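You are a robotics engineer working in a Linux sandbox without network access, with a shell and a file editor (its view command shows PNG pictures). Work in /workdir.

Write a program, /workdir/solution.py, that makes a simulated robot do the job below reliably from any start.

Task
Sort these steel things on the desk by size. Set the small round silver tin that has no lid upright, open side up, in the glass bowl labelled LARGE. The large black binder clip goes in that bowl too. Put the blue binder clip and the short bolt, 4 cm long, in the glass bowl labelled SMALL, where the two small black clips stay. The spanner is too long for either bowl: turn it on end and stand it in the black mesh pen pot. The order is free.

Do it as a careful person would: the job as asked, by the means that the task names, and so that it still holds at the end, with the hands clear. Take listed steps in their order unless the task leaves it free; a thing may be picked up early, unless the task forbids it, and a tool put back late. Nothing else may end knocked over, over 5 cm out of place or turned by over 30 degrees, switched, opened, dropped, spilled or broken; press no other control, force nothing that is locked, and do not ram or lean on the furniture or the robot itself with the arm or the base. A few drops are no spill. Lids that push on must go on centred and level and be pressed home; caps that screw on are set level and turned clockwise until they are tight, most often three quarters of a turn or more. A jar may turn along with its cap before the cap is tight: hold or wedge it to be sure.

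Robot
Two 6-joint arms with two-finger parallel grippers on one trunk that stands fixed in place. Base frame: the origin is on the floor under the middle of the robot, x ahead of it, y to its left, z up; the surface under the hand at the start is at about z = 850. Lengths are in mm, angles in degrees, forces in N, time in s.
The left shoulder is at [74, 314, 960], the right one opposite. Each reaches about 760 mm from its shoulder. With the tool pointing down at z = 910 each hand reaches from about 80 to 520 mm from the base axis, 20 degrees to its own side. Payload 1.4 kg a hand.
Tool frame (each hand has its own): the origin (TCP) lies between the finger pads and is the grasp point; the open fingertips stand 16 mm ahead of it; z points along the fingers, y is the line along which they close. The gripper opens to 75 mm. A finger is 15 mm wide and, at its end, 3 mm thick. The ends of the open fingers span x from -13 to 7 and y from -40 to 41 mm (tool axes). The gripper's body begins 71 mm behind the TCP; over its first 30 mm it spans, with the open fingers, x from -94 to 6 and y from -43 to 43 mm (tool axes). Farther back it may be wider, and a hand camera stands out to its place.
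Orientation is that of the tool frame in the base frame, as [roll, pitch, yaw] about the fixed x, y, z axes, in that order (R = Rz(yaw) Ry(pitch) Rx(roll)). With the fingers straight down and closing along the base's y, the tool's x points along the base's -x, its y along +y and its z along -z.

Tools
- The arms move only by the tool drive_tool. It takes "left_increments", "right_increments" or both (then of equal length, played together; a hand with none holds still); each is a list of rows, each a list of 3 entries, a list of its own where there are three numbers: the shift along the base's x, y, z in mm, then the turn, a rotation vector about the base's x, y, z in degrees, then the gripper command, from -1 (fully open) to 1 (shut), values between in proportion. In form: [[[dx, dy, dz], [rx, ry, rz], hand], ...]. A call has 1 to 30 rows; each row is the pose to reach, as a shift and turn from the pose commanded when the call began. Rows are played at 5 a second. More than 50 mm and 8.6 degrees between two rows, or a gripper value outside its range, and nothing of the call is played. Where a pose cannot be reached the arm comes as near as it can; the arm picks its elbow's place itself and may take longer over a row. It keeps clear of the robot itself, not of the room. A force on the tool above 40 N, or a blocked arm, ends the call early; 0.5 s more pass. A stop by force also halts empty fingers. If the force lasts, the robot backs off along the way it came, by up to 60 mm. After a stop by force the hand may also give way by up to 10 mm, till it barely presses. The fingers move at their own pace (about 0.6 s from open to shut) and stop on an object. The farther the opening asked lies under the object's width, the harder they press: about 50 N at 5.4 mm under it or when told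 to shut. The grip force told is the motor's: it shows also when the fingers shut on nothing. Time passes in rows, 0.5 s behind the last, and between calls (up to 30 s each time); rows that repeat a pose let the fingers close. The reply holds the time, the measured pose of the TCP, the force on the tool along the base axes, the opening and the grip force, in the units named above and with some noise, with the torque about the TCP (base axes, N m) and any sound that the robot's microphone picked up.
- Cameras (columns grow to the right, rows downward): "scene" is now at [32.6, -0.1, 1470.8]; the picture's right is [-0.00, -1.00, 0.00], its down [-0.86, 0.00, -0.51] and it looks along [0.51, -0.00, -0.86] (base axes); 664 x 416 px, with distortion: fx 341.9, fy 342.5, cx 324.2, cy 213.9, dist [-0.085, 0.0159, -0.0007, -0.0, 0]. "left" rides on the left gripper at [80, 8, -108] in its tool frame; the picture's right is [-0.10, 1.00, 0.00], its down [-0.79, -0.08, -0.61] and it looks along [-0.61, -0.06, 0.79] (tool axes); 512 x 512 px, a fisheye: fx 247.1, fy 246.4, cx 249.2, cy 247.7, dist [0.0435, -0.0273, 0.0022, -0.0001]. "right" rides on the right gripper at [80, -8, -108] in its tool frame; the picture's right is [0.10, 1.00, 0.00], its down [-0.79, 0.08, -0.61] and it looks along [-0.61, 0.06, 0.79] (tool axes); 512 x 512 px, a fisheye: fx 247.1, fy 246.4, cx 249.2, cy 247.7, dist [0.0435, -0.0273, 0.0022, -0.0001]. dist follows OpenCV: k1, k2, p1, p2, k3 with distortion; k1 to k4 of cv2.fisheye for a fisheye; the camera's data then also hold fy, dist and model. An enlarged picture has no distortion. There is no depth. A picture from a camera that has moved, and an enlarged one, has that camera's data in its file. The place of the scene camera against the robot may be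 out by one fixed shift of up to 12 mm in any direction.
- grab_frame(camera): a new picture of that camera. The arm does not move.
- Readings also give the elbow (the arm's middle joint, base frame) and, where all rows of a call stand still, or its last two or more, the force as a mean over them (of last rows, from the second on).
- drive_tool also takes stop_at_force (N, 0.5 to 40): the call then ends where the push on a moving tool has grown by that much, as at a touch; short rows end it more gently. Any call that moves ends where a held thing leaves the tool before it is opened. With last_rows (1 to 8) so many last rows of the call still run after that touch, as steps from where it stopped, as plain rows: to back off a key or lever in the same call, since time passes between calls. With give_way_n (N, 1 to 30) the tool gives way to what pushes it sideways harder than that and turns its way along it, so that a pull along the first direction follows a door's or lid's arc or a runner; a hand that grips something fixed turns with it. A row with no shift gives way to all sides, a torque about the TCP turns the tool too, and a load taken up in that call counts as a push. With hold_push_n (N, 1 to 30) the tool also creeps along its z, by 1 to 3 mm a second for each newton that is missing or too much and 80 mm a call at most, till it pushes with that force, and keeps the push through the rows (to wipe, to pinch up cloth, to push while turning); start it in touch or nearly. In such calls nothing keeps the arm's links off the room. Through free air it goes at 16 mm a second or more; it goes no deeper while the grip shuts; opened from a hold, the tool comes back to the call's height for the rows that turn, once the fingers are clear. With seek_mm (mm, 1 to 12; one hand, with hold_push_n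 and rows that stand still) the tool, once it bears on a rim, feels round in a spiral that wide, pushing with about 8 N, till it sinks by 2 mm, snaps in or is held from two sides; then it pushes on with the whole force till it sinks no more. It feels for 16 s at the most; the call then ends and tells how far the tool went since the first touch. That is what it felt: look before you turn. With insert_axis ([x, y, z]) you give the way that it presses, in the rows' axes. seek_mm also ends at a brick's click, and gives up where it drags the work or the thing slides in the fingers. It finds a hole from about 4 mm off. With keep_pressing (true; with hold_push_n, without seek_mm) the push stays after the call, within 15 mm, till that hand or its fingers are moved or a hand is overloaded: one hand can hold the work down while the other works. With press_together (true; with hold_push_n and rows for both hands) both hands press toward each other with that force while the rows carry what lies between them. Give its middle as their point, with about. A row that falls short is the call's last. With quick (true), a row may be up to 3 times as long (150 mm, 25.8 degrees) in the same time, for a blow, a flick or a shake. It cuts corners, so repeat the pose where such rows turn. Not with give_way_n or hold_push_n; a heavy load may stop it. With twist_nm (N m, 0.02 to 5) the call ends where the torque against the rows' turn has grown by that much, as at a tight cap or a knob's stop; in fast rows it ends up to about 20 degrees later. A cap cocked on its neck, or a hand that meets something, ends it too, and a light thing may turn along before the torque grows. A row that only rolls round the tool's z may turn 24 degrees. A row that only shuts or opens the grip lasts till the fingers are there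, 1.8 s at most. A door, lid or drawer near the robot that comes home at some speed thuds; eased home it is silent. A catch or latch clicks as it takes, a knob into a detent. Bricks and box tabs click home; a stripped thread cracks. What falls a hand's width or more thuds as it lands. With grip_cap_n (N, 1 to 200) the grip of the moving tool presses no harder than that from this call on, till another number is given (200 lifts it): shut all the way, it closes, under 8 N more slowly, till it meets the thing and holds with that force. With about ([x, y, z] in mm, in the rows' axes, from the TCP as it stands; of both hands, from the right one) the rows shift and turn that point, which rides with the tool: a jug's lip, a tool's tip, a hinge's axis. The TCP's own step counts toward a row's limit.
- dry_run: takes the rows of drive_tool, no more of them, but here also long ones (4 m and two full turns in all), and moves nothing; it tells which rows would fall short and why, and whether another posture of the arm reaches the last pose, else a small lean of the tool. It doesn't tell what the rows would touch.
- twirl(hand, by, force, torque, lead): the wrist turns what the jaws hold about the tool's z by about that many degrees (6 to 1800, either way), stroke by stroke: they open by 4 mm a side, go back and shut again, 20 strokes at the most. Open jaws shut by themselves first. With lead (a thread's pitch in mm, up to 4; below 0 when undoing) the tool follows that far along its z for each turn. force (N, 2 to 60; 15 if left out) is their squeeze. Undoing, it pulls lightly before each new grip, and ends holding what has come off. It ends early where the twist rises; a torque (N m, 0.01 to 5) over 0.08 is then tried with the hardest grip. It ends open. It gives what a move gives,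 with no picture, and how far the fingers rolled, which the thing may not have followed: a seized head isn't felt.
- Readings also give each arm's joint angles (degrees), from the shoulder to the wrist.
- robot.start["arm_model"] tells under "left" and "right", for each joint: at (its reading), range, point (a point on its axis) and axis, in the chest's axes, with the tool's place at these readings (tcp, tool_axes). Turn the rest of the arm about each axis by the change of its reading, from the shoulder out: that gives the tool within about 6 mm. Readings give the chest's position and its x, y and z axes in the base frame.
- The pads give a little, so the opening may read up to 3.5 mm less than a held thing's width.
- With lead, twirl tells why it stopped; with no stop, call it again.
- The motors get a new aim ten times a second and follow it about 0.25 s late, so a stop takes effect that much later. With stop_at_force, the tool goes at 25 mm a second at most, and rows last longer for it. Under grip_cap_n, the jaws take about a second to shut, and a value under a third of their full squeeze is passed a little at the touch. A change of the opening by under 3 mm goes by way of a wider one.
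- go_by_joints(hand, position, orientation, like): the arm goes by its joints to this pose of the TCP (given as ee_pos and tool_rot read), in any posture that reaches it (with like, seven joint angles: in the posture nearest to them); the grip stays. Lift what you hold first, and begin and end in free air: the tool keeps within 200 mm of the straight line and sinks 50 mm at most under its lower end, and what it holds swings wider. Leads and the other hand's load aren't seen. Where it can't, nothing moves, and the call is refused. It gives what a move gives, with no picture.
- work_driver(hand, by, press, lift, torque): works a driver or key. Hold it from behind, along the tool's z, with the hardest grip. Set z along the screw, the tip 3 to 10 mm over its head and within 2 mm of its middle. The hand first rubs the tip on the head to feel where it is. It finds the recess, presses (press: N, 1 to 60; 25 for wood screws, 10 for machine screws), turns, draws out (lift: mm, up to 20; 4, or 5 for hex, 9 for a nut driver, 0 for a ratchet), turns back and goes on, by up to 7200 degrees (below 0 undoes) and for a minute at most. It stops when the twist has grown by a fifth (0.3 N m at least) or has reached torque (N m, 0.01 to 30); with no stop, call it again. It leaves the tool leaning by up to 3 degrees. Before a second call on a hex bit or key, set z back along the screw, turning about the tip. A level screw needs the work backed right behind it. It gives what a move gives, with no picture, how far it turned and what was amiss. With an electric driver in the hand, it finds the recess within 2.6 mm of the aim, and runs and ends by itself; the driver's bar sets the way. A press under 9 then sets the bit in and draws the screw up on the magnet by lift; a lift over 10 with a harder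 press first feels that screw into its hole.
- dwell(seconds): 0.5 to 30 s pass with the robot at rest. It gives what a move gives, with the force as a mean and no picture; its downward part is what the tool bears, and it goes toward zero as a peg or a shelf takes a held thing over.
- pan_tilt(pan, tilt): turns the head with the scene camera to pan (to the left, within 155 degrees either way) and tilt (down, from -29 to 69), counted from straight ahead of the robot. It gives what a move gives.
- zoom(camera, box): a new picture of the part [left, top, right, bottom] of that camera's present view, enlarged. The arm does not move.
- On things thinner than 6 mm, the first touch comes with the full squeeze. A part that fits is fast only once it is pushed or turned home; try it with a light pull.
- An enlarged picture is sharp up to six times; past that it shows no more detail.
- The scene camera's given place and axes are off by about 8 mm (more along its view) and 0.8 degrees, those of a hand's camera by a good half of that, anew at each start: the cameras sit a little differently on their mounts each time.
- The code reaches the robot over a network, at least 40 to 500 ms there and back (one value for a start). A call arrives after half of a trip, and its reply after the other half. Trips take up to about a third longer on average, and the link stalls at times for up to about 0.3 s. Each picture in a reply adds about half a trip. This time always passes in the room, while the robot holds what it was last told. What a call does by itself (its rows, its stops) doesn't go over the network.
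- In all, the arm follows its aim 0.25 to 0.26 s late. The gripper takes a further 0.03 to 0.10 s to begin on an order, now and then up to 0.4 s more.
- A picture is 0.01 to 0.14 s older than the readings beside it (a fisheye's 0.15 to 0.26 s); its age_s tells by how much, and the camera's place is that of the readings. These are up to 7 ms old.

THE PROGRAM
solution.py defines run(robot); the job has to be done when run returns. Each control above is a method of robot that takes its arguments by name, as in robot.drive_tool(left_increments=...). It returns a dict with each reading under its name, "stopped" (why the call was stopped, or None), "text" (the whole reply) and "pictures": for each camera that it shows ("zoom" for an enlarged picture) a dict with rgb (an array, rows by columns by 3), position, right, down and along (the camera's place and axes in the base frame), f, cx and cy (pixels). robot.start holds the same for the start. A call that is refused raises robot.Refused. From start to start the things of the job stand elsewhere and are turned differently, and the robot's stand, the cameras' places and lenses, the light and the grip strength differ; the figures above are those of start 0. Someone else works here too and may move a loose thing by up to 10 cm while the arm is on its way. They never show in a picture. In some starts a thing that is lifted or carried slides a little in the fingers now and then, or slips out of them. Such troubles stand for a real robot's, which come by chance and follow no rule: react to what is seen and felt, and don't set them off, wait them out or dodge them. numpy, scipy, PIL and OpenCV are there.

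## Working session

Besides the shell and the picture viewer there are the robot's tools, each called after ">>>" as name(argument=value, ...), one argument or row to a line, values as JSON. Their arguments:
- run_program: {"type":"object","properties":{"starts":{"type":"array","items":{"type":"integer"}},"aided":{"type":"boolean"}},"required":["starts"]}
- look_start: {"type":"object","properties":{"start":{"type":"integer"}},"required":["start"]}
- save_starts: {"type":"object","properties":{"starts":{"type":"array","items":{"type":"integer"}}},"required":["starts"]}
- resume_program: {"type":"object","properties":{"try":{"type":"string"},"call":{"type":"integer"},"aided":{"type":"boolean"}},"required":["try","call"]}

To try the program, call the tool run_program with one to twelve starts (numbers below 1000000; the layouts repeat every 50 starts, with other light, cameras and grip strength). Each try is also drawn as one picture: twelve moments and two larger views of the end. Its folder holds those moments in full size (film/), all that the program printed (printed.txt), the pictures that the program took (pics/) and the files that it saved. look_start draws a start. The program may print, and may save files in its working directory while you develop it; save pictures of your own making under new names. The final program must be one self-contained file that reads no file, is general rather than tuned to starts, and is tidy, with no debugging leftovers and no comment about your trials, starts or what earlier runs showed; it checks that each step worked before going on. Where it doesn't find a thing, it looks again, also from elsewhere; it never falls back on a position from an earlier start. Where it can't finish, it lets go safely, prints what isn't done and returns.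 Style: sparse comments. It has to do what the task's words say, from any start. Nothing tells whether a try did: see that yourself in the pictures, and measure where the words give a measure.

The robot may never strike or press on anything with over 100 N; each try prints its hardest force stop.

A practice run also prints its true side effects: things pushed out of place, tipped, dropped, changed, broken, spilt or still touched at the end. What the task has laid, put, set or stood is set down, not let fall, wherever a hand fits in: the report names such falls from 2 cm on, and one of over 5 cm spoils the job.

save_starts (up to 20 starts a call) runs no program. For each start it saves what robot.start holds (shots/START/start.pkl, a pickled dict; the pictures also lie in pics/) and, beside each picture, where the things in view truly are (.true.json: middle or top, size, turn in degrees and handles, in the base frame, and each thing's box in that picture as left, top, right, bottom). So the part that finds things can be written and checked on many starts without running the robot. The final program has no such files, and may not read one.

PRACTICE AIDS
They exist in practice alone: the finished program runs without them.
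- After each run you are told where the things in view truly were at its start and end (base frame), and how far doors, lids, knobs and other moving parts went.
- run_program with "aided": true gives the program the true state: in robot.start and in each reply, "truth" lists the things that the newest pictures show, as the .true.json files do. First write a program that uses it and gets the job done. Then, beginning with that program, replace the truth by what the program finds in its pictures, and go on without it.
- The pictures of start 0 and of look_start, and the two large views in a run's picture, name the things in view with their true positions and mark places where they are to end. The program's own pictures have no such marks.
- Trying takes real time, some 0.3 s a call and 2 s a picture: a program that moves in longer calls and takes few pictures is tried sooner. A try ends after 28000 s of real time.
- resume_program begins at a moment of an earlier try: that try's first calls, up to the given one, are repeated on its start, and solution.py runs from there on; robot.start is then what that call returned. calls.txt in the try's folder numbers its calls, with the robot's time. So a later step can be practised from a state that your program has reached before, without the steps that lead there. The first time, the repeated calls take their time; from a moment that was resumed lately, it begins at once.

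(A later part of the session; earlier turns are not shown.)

```bash
cd /workdir; cat dev/a2.py; cat dev/a8.py; cat dev/exp1.py; cat dev/exp2.py; cat mont.py; cat tab.py
```

```text
import sys; sys.path.insert(0,'/workdir'); sys.path.insert(0,'/workdir/dev')
from base0 import *; from mont import montage
import copy
from scipy.optimize import least_squares
from scipy.ndimage import map_coordinates, gaussian_filter, gaussian_filter1d
def circle(c,r,n=90):
    a=np.arange(n)*2*np.pi/n
    return np.asarray(c,float)+r*np.stack([np.cos(a),np.sin(a),0*a],1)
def moved(cam,x):
    c=copy.copy(cam); c.p=cam.p+x[:3]; c.R=rotv(x[3:6])@cam.R; return c
def lum(cam): return np.log(cam.rgb.astype(np.float32).mean(2)+8)
def ridge_points(cam,L,c,r,width,reach,n=90):
    P=circle(c,r,n); u=cam.project(P)
    t=unit(np.roll(u,-1,0)-np.roll(u,1,0)); nn=np.stack([t[:,1],-t[:,0]],1)
    w=max(width*cam.f[0]/np.linalg.norm(P.mean(0)-cam.p),1.6)
    K=int(np.ceil(reach+2*w))*2; s=np.arange(-K,K+1)/2
    pr=0
    for o in(-1,0,1):
        g=u[:,None]+s[None,:,None]*nn[:,None]+o*t[:,None]
        pr=pr+map_coordinates(L,[g[...,1],g[...,0]],order=1,cval=np.nan)/3
    pr=gaussian_filter1d(pr,w/2,axis=1); d=int(round(2*w))
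    resp=np.minimum(pr[:,:-2*d],pr[:,2*d:])*.6+.2*(pr[:,:-2*d]+pr[:,2*d:])-pr[:,d:-d]; s=s[d:-d]
    resp=np.nan_to_num(resp,nan=-1); resp[:,np.abs(s)>reach]=-1
    k=np.clip(resp.argmax(1),1,len(s)-2); i=np.arange(n)
    a,b,cc=resp[i,k-1],resp[i,k],resp[i,k+1]
    off=s[k]+.25*np.clip((a-cc)/(a-2*b+cc-1e-9),-1,1)
    ok=(b>0.15)&(a>-1)&(cc>-1)
    return P[ok],(u+off[:,None]*nn)[ok],nn[ok]
if __name__=='__main__':
  for run in ['004_start0','004_start1','004_start3']:
    log=pickle.load(open(f'runs/{run}/log.pkl','rb'))
    tr=log[0][1]['truth']
    bowls=[t['centre'][:2] for t in tr if t['name']=='glass bowl']; pot=[t['centre'][:2] for t in tr if t['name']=='pen pot'][0]
    tiles=[Cam(e[4]) for e in log if e[0]=='pic' and e[3]=='tile']; Ls=[lum(c) for c in tiles]
    rings=[([*b,904.5],51,3) for b in bowls]+[([*pot,946],38,4.5)]
    x=np.zeros(6); ex=np.zeros(3)
    for reach in (30,20,10,5,3,2):
        obs=[(c,k,)+ridge_points(moved(c,x),L,*r,reach) for c,L in zip(tiles,Ls) for k,r in enumerate(rings)]
        def res(z):
            out=[]
            for c,k,P,u,n in obs:
                if len(P)<20: continue
                out.append(((moved(c,z).project(P)-u)*n).sum(1))
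            return np.concatenate(out+[z[:3]/30,z[3:]/3])
        r=least_squares(res,x,loss='cauchy',f_scale=max(reach/6,.5)); x=r.x
    print(run,x.round(2),np.median(np.abs(r.fun)),len(r.fun))
    # ortho
    X,Y=np.meshgrid(np.arange(850,250,-1.),np.arange(600,-600,-1.),indexing='ij'); P=np.stack([X,Y,0*X+850],-1)
    M=np.zeros(X.shape+(3,),np.float32); W=np.zeros(X.shape,np.float32)
    for c in tiles:
        u=moved(c,x).project(P).astype(np.float32); h,w=c.rgb.shape[:2]
        wt=np.clip(np.minimum(np.minimum(u[...,0],w-1-u[...,0]),np.minimum(u[...,1],h-1-u[...,1])),0,40)**2
        M+=cv2.remap(c.rgb,u[...,0],u[...,1],cv2.INTER_LINEAR)*wt[...,None]; W+=wt
    M/=W[...,None]+1e-6
    pickle.dump((M,W>0,x,rings),open(f'runs/{run}/map.pkl','wb'))
    if run=='004_start1':
        l=np.log(M.mean(2)+8); hp=gaussian_filter(l,1.2)-gaussian_filter(l,10)
        montage([M[...,::-1].astype(np.uint8),np.clip(128+hp*2500,0,255).astype(np.uint8)],1,'v/a.png')
from a2 import *
out=pickle.load(open('dev/poses2.pkl','rb'))
np.set_printoptions(linewidth=220,suppress=True,precision=1)
def design(o,ch,kind):
    p,R,pts,ax=[a[0] for a in ch.fk(o['q'],True)]
    J=np.hstack([np.radians(np.cross(ax,p-pts)),ax]).T
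    cam=np.array(o['cam']['position']); Z=np.zeros((3,3))
    Mt=np.vstack([R,Z]); Mr=np.vstack([np.radians(np.cross(R.T,p-cam)).T,R])
    cols=[J,Mt,Mr]; pri=[4]*6+[6]*3+[.5]*3
    if 'bt' in kind: cols.append(np.vstack([np.eye(3),Z])); pri+=[15]*3
    if 'br' in kind: cols.append(np.vstack([np.radians(np.cross(np.eye(3),p-pts[0])).T,np.eye(3)])[:,:2]); pri+=[1]*2
    if 'rot' in kind: cols.append(np.vstack([0*ax.T,ax.T])); pri+=[4]*6
    if 'len' in kind: cols.append(np.vstack([np.stack([unit(pts[2]-pts[1]),unit(pts[3]-pts[2]),unit((pts[1]-pts[0])*[1,1,0]),ax[1]],1),np.zeros((3,4))])); pri+=[10]*4
    if 'gain' in kind: cols.append(J*((o['q']-[25,25,60,70,90,0])/57.3)); pri+=[2]*6
    if 'grav' in kind:
        m=[(1,(pts[1]+pts[2])/2,1.5),(2,(pts[2]+pts[3])/2,1.),(3,pts[3],.45),(4,pts[4],.4),(5,(pts[5]+p)/2-R[:,0]*20,.75)]
        tau=np.array([sum(w*9.81*np.cross(c-pts[j],[0,0,-1])@ax[j]/1000 for k,c,w in m if k>=j) for j in range(6)])
        cols.append((J*tau)[:,1:5]); pri+=[.2,.2,1,1]
    return np.hstack(cols),np.array(pri,float),J
for kind in ['bt','len','rot','bt grav','len grav']:
    print('==',kind)
    for run in ['004_start0','004_start1','004_start3']:
        for side in('left','right'):
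            os_=[o for o in out if o['run']==run and o['side']==side and o['score']>.5]
            ch=Chain(os_[0]['model'],np.array([0,0,960.]))
            A=[];b=[];raw=[]
            for o in os_:
                D,pri,J=design(o,ch,kind); C=np.linalg.inv(o['H'])*4+np.diag([.3]*3+[.05]*3)**2
                Wt=np.linalg.cholesky(np.linalg.inv(C)).T
                A.append(Wt@D); b.append(Wt@o['x']); raw.append((D,o['x']))
            A=np.vstack(A+[np.diag(1/pri)]); b=np.concatenate(b+[0*pri])
            r=least_squares(lambda t:A@t-b,0*pri,jac=lambda t:A,loss='linear'); th=r.x
            e=np.array([x-D@th for D,x in raw])
            print(run[9:],side[0],'%3.0f'%r.cost,np.sqrt((e**2).mean(0)),'off',th[:6],'mount',th[6:12],th[12:24])
def run(robot):
    b=Bot(robot)
    rng=np.random.default_rng(1)
    def park(a):
        a.move(np.array([272,512*a.sign,1010.]),tool_rot(45*a.sign,15,45*a.sign))
    for a in b.arms.values():
        a.shift([0,0,120],4); park(a)
    b.r=robot.pan_tilt(pan=0,tilt=53)
    c=b.pic('scene',tag='full')
    for x in (400,600):
        for y in (-330,0,330):
            u=c.project([x,y,860]); w=c.f[0]*0.27
            b.pic('scene',[max(0,u[0]-w),u[1]-w*.625,min(664,u[0]+w),u[1]+w*.625],tag='tile')
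    for a in b.arms.values():
        k=0
        while k<16:
            p=np.array([rng.uniform(380,620),a.sign*rng.uniform(-20,330),rng.uniform(1020,1090)])
            az=np.degrees(np.arctan2(p[1]-300*a.sign,p[0]-60))
            R=tool_rot(az+rng.uniform(-80,80),rng.uniform(0,35),az+rng.uniform(-30,30))
            q,e=a.chain.ik(p,R)
            if e[0]>0.5 or (np.minimum(q-a.chain.lim[:,0],a.chain.lim[:,1]-q)<6).any(): continue
            cam=p+R@[80,0,-108]; al=R@[-.61,0,.79]
            hit=cam+al*(870-cam[2])/al[2]
            if al[2]>-0.55 or abs(hit[0]-580)>170 or abs(hit[1])>170: continue
            k+=1
            r=a.move(p,R,hold=1); b.dwell()
            print(a.side,p.round(),(a.p-p).round(1),logr(a.R@R.T).round(1),r['stopped'],(a.chain.fk(a.q)[0][0]-a.p).round(1),logr(a.chain.fk(a.q)[1][0]@a.R.T).round(2))
            b.pic(a.side,tag='calib')
        park(a)
    pickle.dump(b.log,open('log.pkl','wb'))
def run(robot):
    b=Bot(robot); a=b.arms['right']; rec=[]
    for k in b.arms.values(): k.shift([0,0,120],4)
    def absolute(p,R):
        b.r=robot.go_by_joints(hand='right',position=list(map(float,p)),orientation=Rot.from_matrix(R).as_euler('xyz',degrees=True).tolist())
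        a.cp,a.cR=np.array(p,float),R; note('abs')
    def joint(p,R):
        q0=a.chain.ik(a.cp,a.cR,a.q)[0][0]; q1,e=a.chain.ik(p,R,iters=80); print(q1.round(),e.round(1))
        n=int(np.abs(q1-q0).max()/3)+1; ps,Rs=a.chain.fk(q0+np.arange(1,n+1)[:,None]/n*(q1-q0))
        for k in range(0,n,30):
            a.play([[(x-a.cp).tolist(),logr(r@a.cR.T).tolist(),a.grip] for x,r in zip(ps[k:k+30],Rs[k:k+30])]); a.cp,a.cR=ps[k:k+30][-1],Rs[k:k+30][-1]
        note('joint')
    def note(tag): rec.append((tag,a.cp.copy(),a.cR.copy(),{k:v for k,v in b.r.items() if k not in('text','pictures','truth')}))
    def go(p,R=None,n=1,hold=0,tag='',**kw):
        R=a.cR if R is None else R; d=np.array(p)-a.cp; w=logr(R@a.cR.T)
        rows=[[(d*(i+1)/n).tolist(),(w*(i+1)/n).tolist(),a.grip] for i in range(n)]
        a.play(rows+[rows[-1]]*hold,**kw); a.cp,a.cR=np.array(p,float),R; note(tag)
    b.r=robot.pan_tilt(pan=-15,tilt=45)
    P=np.array([420,-40,1100.]); v=unit(P-[48,-20,1490]); z=unit(np.array([0.2,1,0])-v*(v@[.2,1,0])); y=np.cross(z,v)
    R=np.column_stack([v,y,z])
    def shot(tag,w=.33):
        b.dwell(); c=b.pic('scene'); u=c.project(a.p-a.R[:,2]*60); w=c.f[0]*w
        b.pic('scene',[u[0]-w,u[1]-w*.625,u[0]+w,u[1]+w*.625],tag=tag)
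        u=c.project(a.p-a.R[:,2]*25); w*=.5
        b.pic('scene',[u[0]-w,u[1]-w*.625,u[0]+w,u[1]+w*.625],tag=tag); b.pic('right',tag=tag)
    absolute([400,-300,1050],tool_rot(0,20,0)); joint(P,R); shot('front')
    a.grip=1.; go(a.cp,hold=4); shot('frontshut')
    go(a.cp,R@rotv([0,0,90]),12); shot('side')
    a.grip=0.; go(a.cp,R,12); go(a.cp,R@rotv([0,0,-70]),12); shot('side2')
    joint([400,-300,1050],tool_rot(0,20,0)); joint([430,-330,960],tool_rot(0,15,0))
    for t in range(2):
        for d,n in (([0,0,-1.5],8),([0,0,1.5],10),([1.5,0,0],7),([-1.5,0,0],9),([0,1.5,0],7),([0,-1.5,0],9)):
            for i in range(n): go(a.cp+d,tag='step')
        if t==0: joint([560,-330,960],tool_rot(50,30,0))
    joint([430,-330,960],tool_rot(0,15,0)); go([430,-330,900],n=4)
    go([430,-330,875],n=3)
    for i in range(16): go(a.cp+[0,0,-1.5],tag='touch')
    b.pic('right',tag='touch')
    for i in range(14): go(a.cp+[0,0,2],tag='untouch')
    go([430,-330,900],n=3); go([430,-330,880],n=3)
    go([430,-330,850],n=15,stop_at_force=5,tag='stop5'); b.dwell(); note('after')
    go(a.cp+[0,0,0],tag='after'); go(a.cp+[0,0,20],n=2,tag='after')
    pickle.dump((b.log,rec),open('log.pkl','wb'))
import cv2, numpy as np, sys
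def montage(ims, cols, out, w=None, labels=None):
    ims=[cv2.imread(i) if isinstance(i,str) else i for i in ims]
    if w: ims=[cv2.resize(i,(w,int(i.shape[0]*w/i.shape[1])),interpolation=cv2.INTER_AREA if w<i.shape[1] else cv2.INTER_CUBIC) for i in ims]
    H=max(i.shape[0] for i in ims); W=max(i.shape[1] for i in ims)
    rows=(len(ims)+cols-1)//cols
    M=np.zeros((rows*H,cols*W,3),np.uint8)
    for k,i in enumerate(ims):
        if i.ndim==2: i=cv2.cvtColor(i,cv2.COLOR_GRAY2BGR)
        y,x=(k//cols)*H,(k%cols)*W
        M[y:y+i.shape[0],x:x+i.shape[1]]=i
        if labels: cv2.putText(M,str(labels[k]),(x+3,y+14),0,0.45,(0,255,255),1)
    cv2.imwrite(out,M)
if __name__=='__main__':
    out,cols,w=sys.argv[1],int(sys.argv[2]),int(sys.argv[3])
    fs=sys.argv[4:]
    montage(fs,cols,out,w or None,[f.split('/')[-1][:-4] for f in fs])
import json,glob,pickle,sys
for s in range(20):
    d=pickle.load(open(f'shots/{s}/start.pkl','rb'))
    th={}
    for c in ['scene','left','right']:
        for t in json.load(open(f'shots/{s}/pics/000_{c}.true.json'))['things']:
            k=(t['name'],tuple(t.get('centre',t.get('top'))))
            th[k]=t
    print('---',s,d['head pan, tilt'],d['left_ee_pos'],d['right_ee_pos'],d['chest position'], d['pictures']['scene']['position'], d['pictures']['scene']['f'])
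    for k,t in sorted(th.items()):
        if 'moves' in t: continue
        print('   ',t['name'],k[1],t.get('size'),t.get('yaw'),t.get('tilt'),t.get('foot_top_z'))
```

View /workdir/start0/pics/000_scene.png

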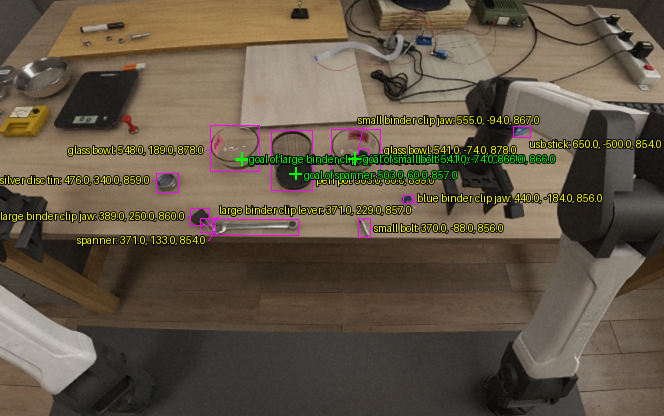

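```bash
cd /workdir; ls runs runs/004_start0 v shots/0 shots/0/pics; python3 tab.py | head -60
```

```text
runs:
002_start1
003_start0
004_start0
004_start1
004_start3
005_start0
006_start0

runs/004_start0:
calls.txt
film
film.png
log.pkl
map.pkl
pics
printed.txt
solution.py

shots/0:
pics
start.pkl

shots/0/pics:
000_left.json
000_left.png
000_left.true.json
000_right.json
000_right.png
000_right.true.json
000_scene.json
000_scene.png
000_scene.true.json

v:
a.png
sc0.png
sc12.png
sc18.png
sc6.png
--- 0 [-0.1, 59.5] [280.0, 577.3, 889.3] [398.8, -298.6, 884.4] [0.1, -0.1, 960.1] [ 3.2600e+01 -1.0000e-01  1.4708e+03] 341.9
    LARGE bowl (548.0, 189.0, 856.0) [44.0, 44.0] -7.0 None None
    blue binder clip (440.0, -184.0, 854.0) [19.0, 12.0, 8.0] 117.0 3 [849.0, 859.0]
    glass bowl (541.0, -74.0, 878.0) [105.0, 105.0, 56.0] -109.0 0 [850.0, 906.0]
    glass bowl (548.0, 189.0, 878.0) [105.0, 105.0, 56.0] -7.0 0 [850.0, 906.0]
    large binder clip (389.0, 251.0, 857.0) [32.0, 20.0, 14.0] 139.0 4 [849.0, 864.0]
    pen pot (503.0, 60.0, 899.0) [80.0, 80.0, 98.0] 6.0 0 [850.0, 948.0]
    silver disc tin (476.0, 340.0, 859.0) [40.0, 40.0, 19.0] -1.0 0 [850.0, 869.0]
    small bolt (370.0, -88.0, 856.0) [41.0, 14.0, 12.0] -162.0 0 [850.0, 862.0]
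    spanner (371.0, 133.0, 854.0) [174.0, 30.0, 9.0] 92.0 1 [848.0, 859.0]
    usb stick (650.0, -500.0, 854.0) [58.0, 18.0, 9.0] -65.0 0 [850.0, 859.0]
--- 1 [-8.9, 53.1] [332.8, 530.4, 887.7] [397.4, -301.2, 884.6] [0.1, 0.0, 960.1] [  40.5  -13.5 1480.1] 364.0
    LARGE bowl (549.0, 126.0, 856.0) [44.0, 44.0] 74.0 None None
    blue binder clip (459.0, -289.0, 854.0) [19.0, 12.0, 8.0] 103.0 3 [849.0, 859.0]
    foam screen wiper (680.0, -470.0, 865.0) None None None None
    glass bowl (540.0, -270.0, 878.0) [105.0, 105.0, 56.0] 1.0 0 [850.0, 906.0]
    glass bowl (549.0, 126.0, 878.0) [105.0, 105.0, 56.0] 74.0 0 [850.0, 906.0]
    large binder clip (454.0, 84.0, 857.0) [32.0, 20.0, 14.0] 56.0 4 [849.0, 864.0]
    pen pot (570.0, -10.0, 899.0) [80.0, 80.0, 98.0] -80.0 0 [850.0, 948.0]
    pick-up magnet (640.0, 420.0, 872.0) [25.0, 25.0, 45.0] -90.0 0 [850.0, 895.0]
    silver disc tin (507.0, 287.0, 859.0) [40.0, 40.0, 19.0] -125.0 0 [850.0, 869.0]
    small bolt (507.0, -129.0, 856.0) [41.0, 14.0, 12.0] 110.0 0 [850.0, 862.0]
    spanner (382.0, 20.0, 854.0) [174.0, 30.0, 9.0] -110.0 1 [848.0, 859.0]
--- 2 [10.2, 54.3] [396.8, 300.6, 885.4] [396.9, -302.5, 884.6] [-0.0, -0.1, 960.0] [  38.6   15.3 1478.3] 318.8
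    LARGE bowl (613.0, 110.0, 856.0) [44.0, 44.0] 6.0 None None
    blue binder clip (420.0, -159.0, 854.0) [19.0, 12.0, 8.0] -34.0 3 [849.0, 859.0]
    glass bowl (530.0, -229.0, 878.0) [105.0, 105.0, 56.0] 76.0 0 [850.0, 906.0]
    glass bowl (613.0, 110.0, 878.0) [105.0, 105.0, 56.0] 6.0 0 [850.0, 906.0]
    large binder clip (560.0, 236.0, 857.0) [32.0, 20.0, 14.0] -79.0 4 [849.0, 864.0]
    pen pot (613.0, -45.0, 899.0) [80.0, 80.0, 98.0] 12.0 0 [850.0, 948.0]
    silver disc tin (428.0, 299.0, 859.0) [40.0, 40.0, 19.0] -14.0 0 [850.0, 869.0]
    small bolt (431.0, -260.0, 856.0) [41.0, 14.0, 12.0] -173.0 0 [850.0, 862.0]
    spanner (486.0, 3.0, 854.0) [174.0, 30.0, 9.0] 114.0 1 [848.0, 859.0]
--- 3 [-5.4, 46.5] [316.7, 547.7, 888.7] [399.6, -299.5, 886.4] [0.1, -0.2, 959.9] [  51.    -9.2 1488.5] 383.6
    LARGE bowl (594.0, 156.0, 856.0) [44.0, 44.0] 122.0 None None
    blue binder clip (483.0, -212.0, 854.0) [19.0, 12.0, 8.0] -166.0 3 [849.0, 859.0]
    foam screen wiper (730.0, -470.0, 865.0) None None None None
    glass bowl (578.0, -250.0, 878.0) [105.0, 105.0, 56.0] -180.0 0 [850.0, 906.0]
    glass bowl (594.0, 156.0, 878.0) [105.0, 105.0, 56.0] 122.0 0 [850.0, 906.0]
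    large binder clip (440.0, 173.0, 857.0) [32.0, 20.0, 14.0] -135.0 4 [849.0, 864.0]
    pen pot (626.0, 6.0, 899.0) [80.0, 80.0, 98.0] -79.0 0 [850.0, 948.0]
    pick-up magnet (690.0, 420.0, 872.0) [25.0, 25.0, 45.0] -90.0 0 [850.0, 895.0]
    silver disc tin (536.0, 367.0, 859.0) [40.0, 40.0, 19.0] 171.0 0 [850.0, 869.0]
    small bolt (503.0, -150.0, 856.0) [41.0, 14.0, 12.0] 28.0 0 [850.0, 862.0]
    spanner (454.0, 37.0, 854.0) [174.0, 30.0, 9.0] -115.0 1 [848.0, 859.0]
    usb stick (700.0, -550.0, 854.0) [58.0, 18.0, 9.0] -65.0 0 [850.0, 859.0]
--- 4 [11.6, 54.6] [311.4, 552.3, 887.2] [396.2, -300.4, 884.5] [-0.0, 0.2, 960.0] [  37.8   17.2 1477.8] 307.2
    LARGE bowl (650.0, 170.0, 856.0) [44.0, 44.0] -90.0 None None
    blue binder clip (501.0, -128.0, 854.0) [19.0, 12.0, 8.0] 2.0 3 [849.0, 859.0]
    foam screen wiper (780.0, -470.0, 865.0) None None None None
    glass bowl (650.0, 170.0, 878.0) [105.0, 105.0, 56.0] -90.0 0 [850.0, 906.0]
    glass bowl (660.0, -234.0, 878.0) [105.0, 105.0, 56.0] 179.0 0 [850.0, 906.0]
    large binder clip (564.0, 190.0, 857.0) [32.0, 20.0, 14.0] -117.0 4 [849.0, 864.0]
    pen pot (634.0, 23.0, 899.0) [80.0, 80.0, 98.0] 44.0 0 [850.0, 948.0]
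    pick-up magnet (740.0, 420.0, 872.0) [25.0, 25.0, 45.0] -90.0 0 [850.0, 895.0]
    silver disc tin (481.0, 268.0, 859.0) [40.0, 40.0, 19.0] -160.0 0 [850.0, 869.0]
    small bolt (463.0, -77.0, 856.0) [41.0, 14.0, 12.0] 67.0 0 [850.0, 862.0]
    spanner (520.0, 20.0, 854.0) [174.0, 30.0, 9.0] -90.0 1 [848.0, 859.0]
    usb stick (750.0, -550.0, 854.0) [58.0, 18.0, 9.0] -65.0 0 [850.0, 859.0]
--- 5 [-5.2, 54.3] [333.6, 529.1, 887.2] [396.5, -300.7, 884.4] [-0.1, 0.1, 959.9] [  39.5   -7.8 1478.2] 292.9Traceback (most recent call last):
  File "/workdir/tab.py", line 12, in <module>
    print('   ',t['name'],k[1],t.get('size'),t.get('yaw'),t.get('tilt'),t.get('foot_top_z'))
    ~~~~~^^^^^^^^^^^^^^^^^^^^^^^^^^^^^^^^^^^^^^^^^^^^^^^^^^^^^^^^^^^^^^^^^^^^^^^^^^^^^^^^^^^
BrokenPipeError: [Errno 32] Broken pipe
```

```bash
cd /workdir; ls runs/004_start1/pics | head -50 | tr '\n' ' '; python3 mont.py v/a.png 4 400 runs/004_start1/pics/0{08,10,12,14}_left.png runs/004_start3/pics/0{25,27,29,31}_right.png runs/004_start0/pics/0{26,28,30,32}_right.png
```

```text
000_left.json 000_left.png 000_right.json 000_right.png 000_scene.json 000_scene.png 007_scene.json 007_scene.png 008_zoom.json 008_zoom.png 009_zoom.json 009_zoom.png 010_zoom.json 010_zoom.png 011_zoom.json 011_zoom.png 012_zoom.json 012_zoom.png 013_zoom.json 013_zoom.png 017_left.json 017_left.png 021_left.json 021_left.png 025_left.json 025_left.png 028_left.json 028_left.png 032_left.json 032_left.png 036_left.json 036_left.png 040_left.json 040_left.png 043_left.json 043_left.png 047_left.json 047_left.png 051_left.json 051_left.png 054_left.json 054_left.png 058_left.json 058_left.png 062_left.json 062_left.png 066_left.json 066_left.png 070_left.json 070_left.png [ WARN:0@0.010] global loadsave.cpp:275 findDecoder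 imread_('runs/004_start1/pics/008_left.png'): can't open/read file: check file path/integrity
[ WARN:0@0.010] global loadsave.cpp:275 findDecoder imread_('runs/004_start1/pics/010_left.png'): can't open/read file: check file path/integrity
[ WARN:0@0.010] global loadsave.cpp:275 findDecoder imread_('runs/004_start1/pics/012_left.png'): can't open/read file: check file path/integrity
[ WARN:0@0.010] global loadsave.cpp:275 findDecoder imread_('runs/004_start1/pics/014_left.png'): can't open/read file: check file path/integrity
[ WARN:0@0.010] global loadsave.cpp:275 findDecoder imread_('runs/004_start3/pics/025_right.png'): can't open/read file: check file path/integrity
[ WARN:0@0.010] global loadsave.cpp:275 findDecoder imread_('runs/004_start3/pics/027_right.png'): can't open/read file: check file path/integrity
[ WARN:0@0.010] global loadsave.cpp:275 findDecoder imread_('runs/004_start3/pics/029_right.png'): can't open/read file: check file path/integrity
[ WARN:0@0.010] global loadsave.cpp:275 findDecoder imread_('runs/004_start3/pics/031_right.png'): can't open/read file: check file path/integrity
[ WARN:0@0.011] global loadsave.cpp:275 findDecoder imread_('runs/004_start0/pics/026_right.png'): can't open/read file: check file path/integrity
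[ WARN:0@0.012] global loadsave.cpp:275 findDecoder imread_('runs/004_start0/pics/028_right.png'): can't open/read file: check file path/integrity
[ WARN:0@0.012] global loadsave.cpp:275 findDecoder imread_('runs/004_start0/pics/030_right.png'): can't open/read file: check file path/integrity
[ WARN:0@0.012] global loadsave.cpp:275 findDecoder imread_('runs/004_start0/pics/032_right.png'): can't open/read file: check file path/integrity
Traceback (most recent call last):
  File "/workdir/mont.py", line 17, in <module>
    montage(fs,cols,out,w or None,[f.split('/')[-1][:-4] for f in fs])
    ~~~~~~~^^^^^^^^^^^^^^^^^^^^^^^^^^^^^^^^^^^^^^^^^^^^^^^^^^^^^^^^^^^
  File "/workdir/mont.py", line 4, in montage
    if w: ims=[cv2.resize(i,(w,int(i.shape[0]*w/i.shape[1])),interpolation=cv2.INTER_AREA if w<i.shape[1] else cv2.INTER_CUBIC) for i in ims]
                                   ^^^^^^^
AttributeError: 'NoneType' object has no attribute 'shape'
```

View /workdir/v/a.png

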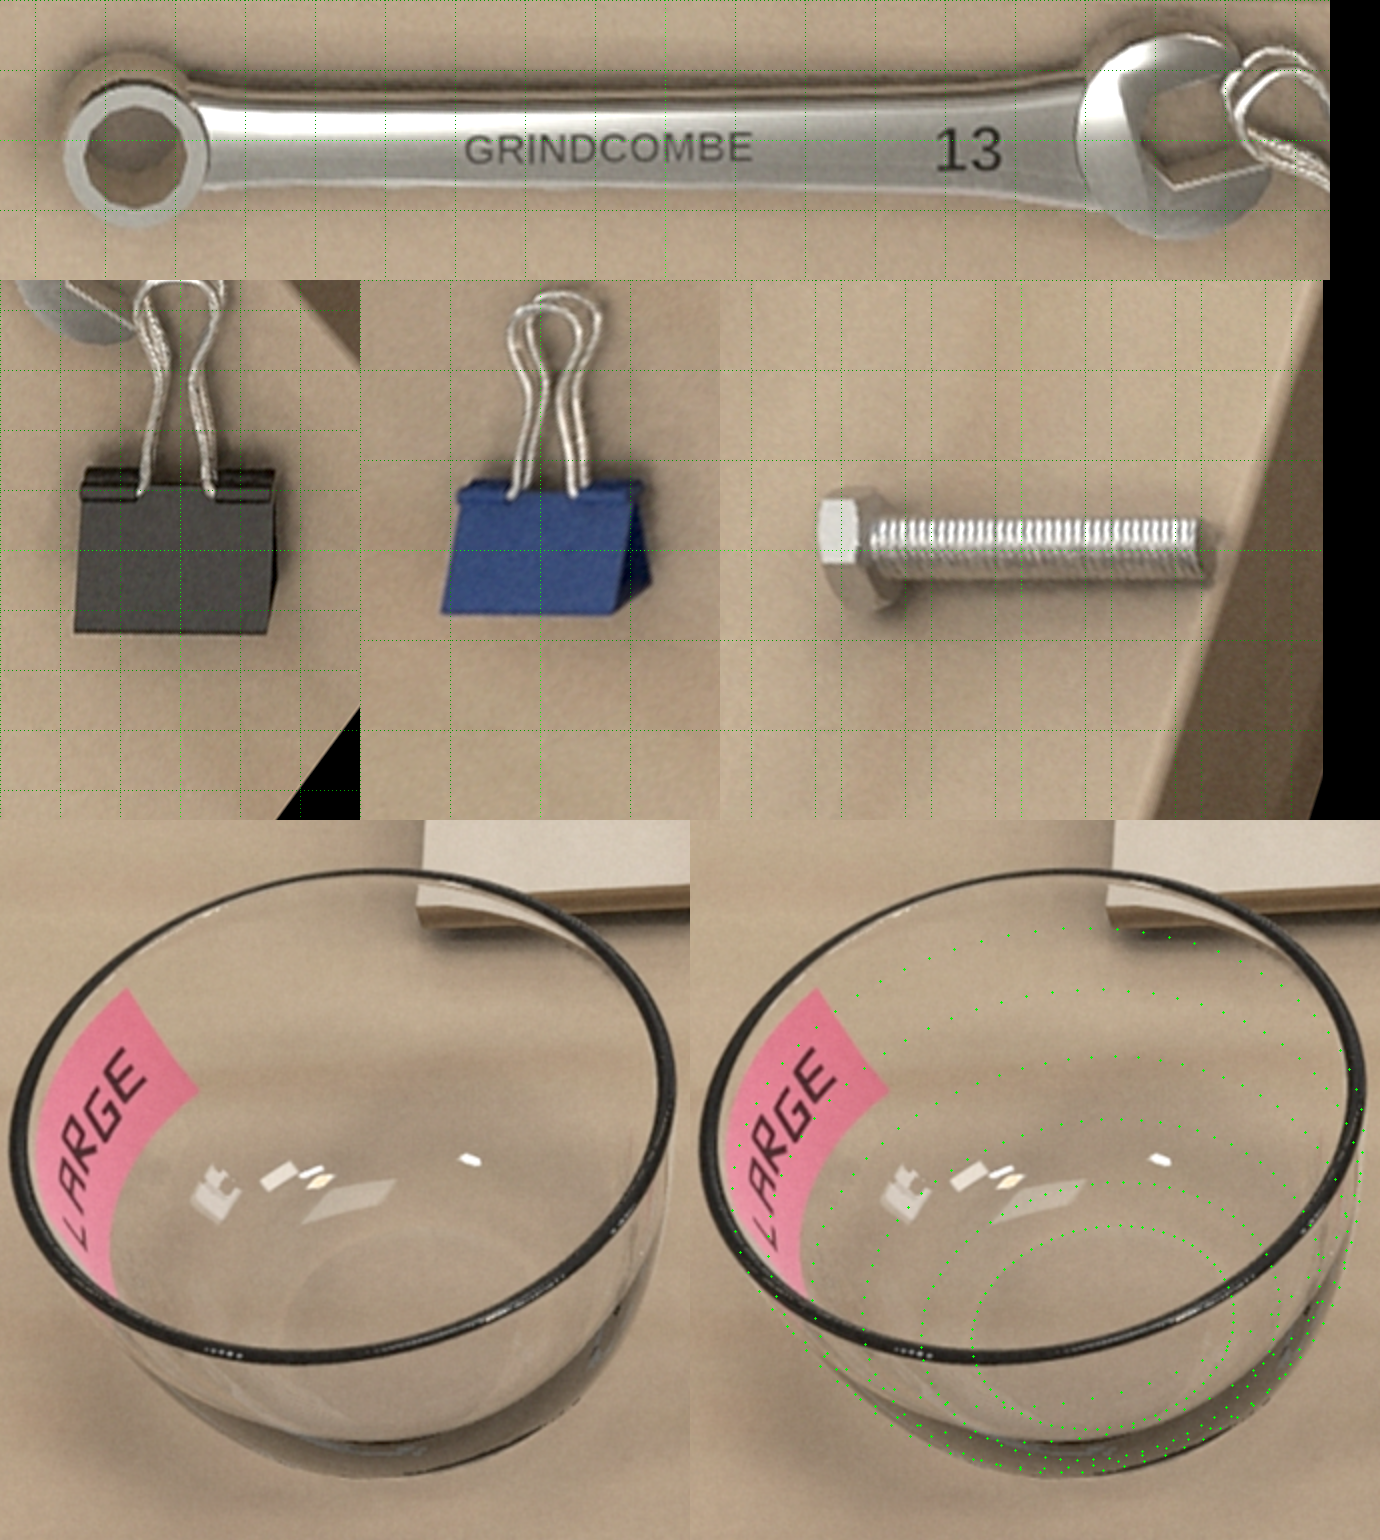

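```bash
cd /workdir; python3 mont.py v/a.png 4 400 $(ls runs/004_start1/pics/*_left.png | sed -n '2p;5p;8p;11p') $(ls runs/004_start3/pics/*_right.png | sed -n '2p;5p;8p;11p') $(ls runs/004_start0/pics/*_right.png | sed -n '2p;5p;8p;11p')
```

```text
(no output)
```

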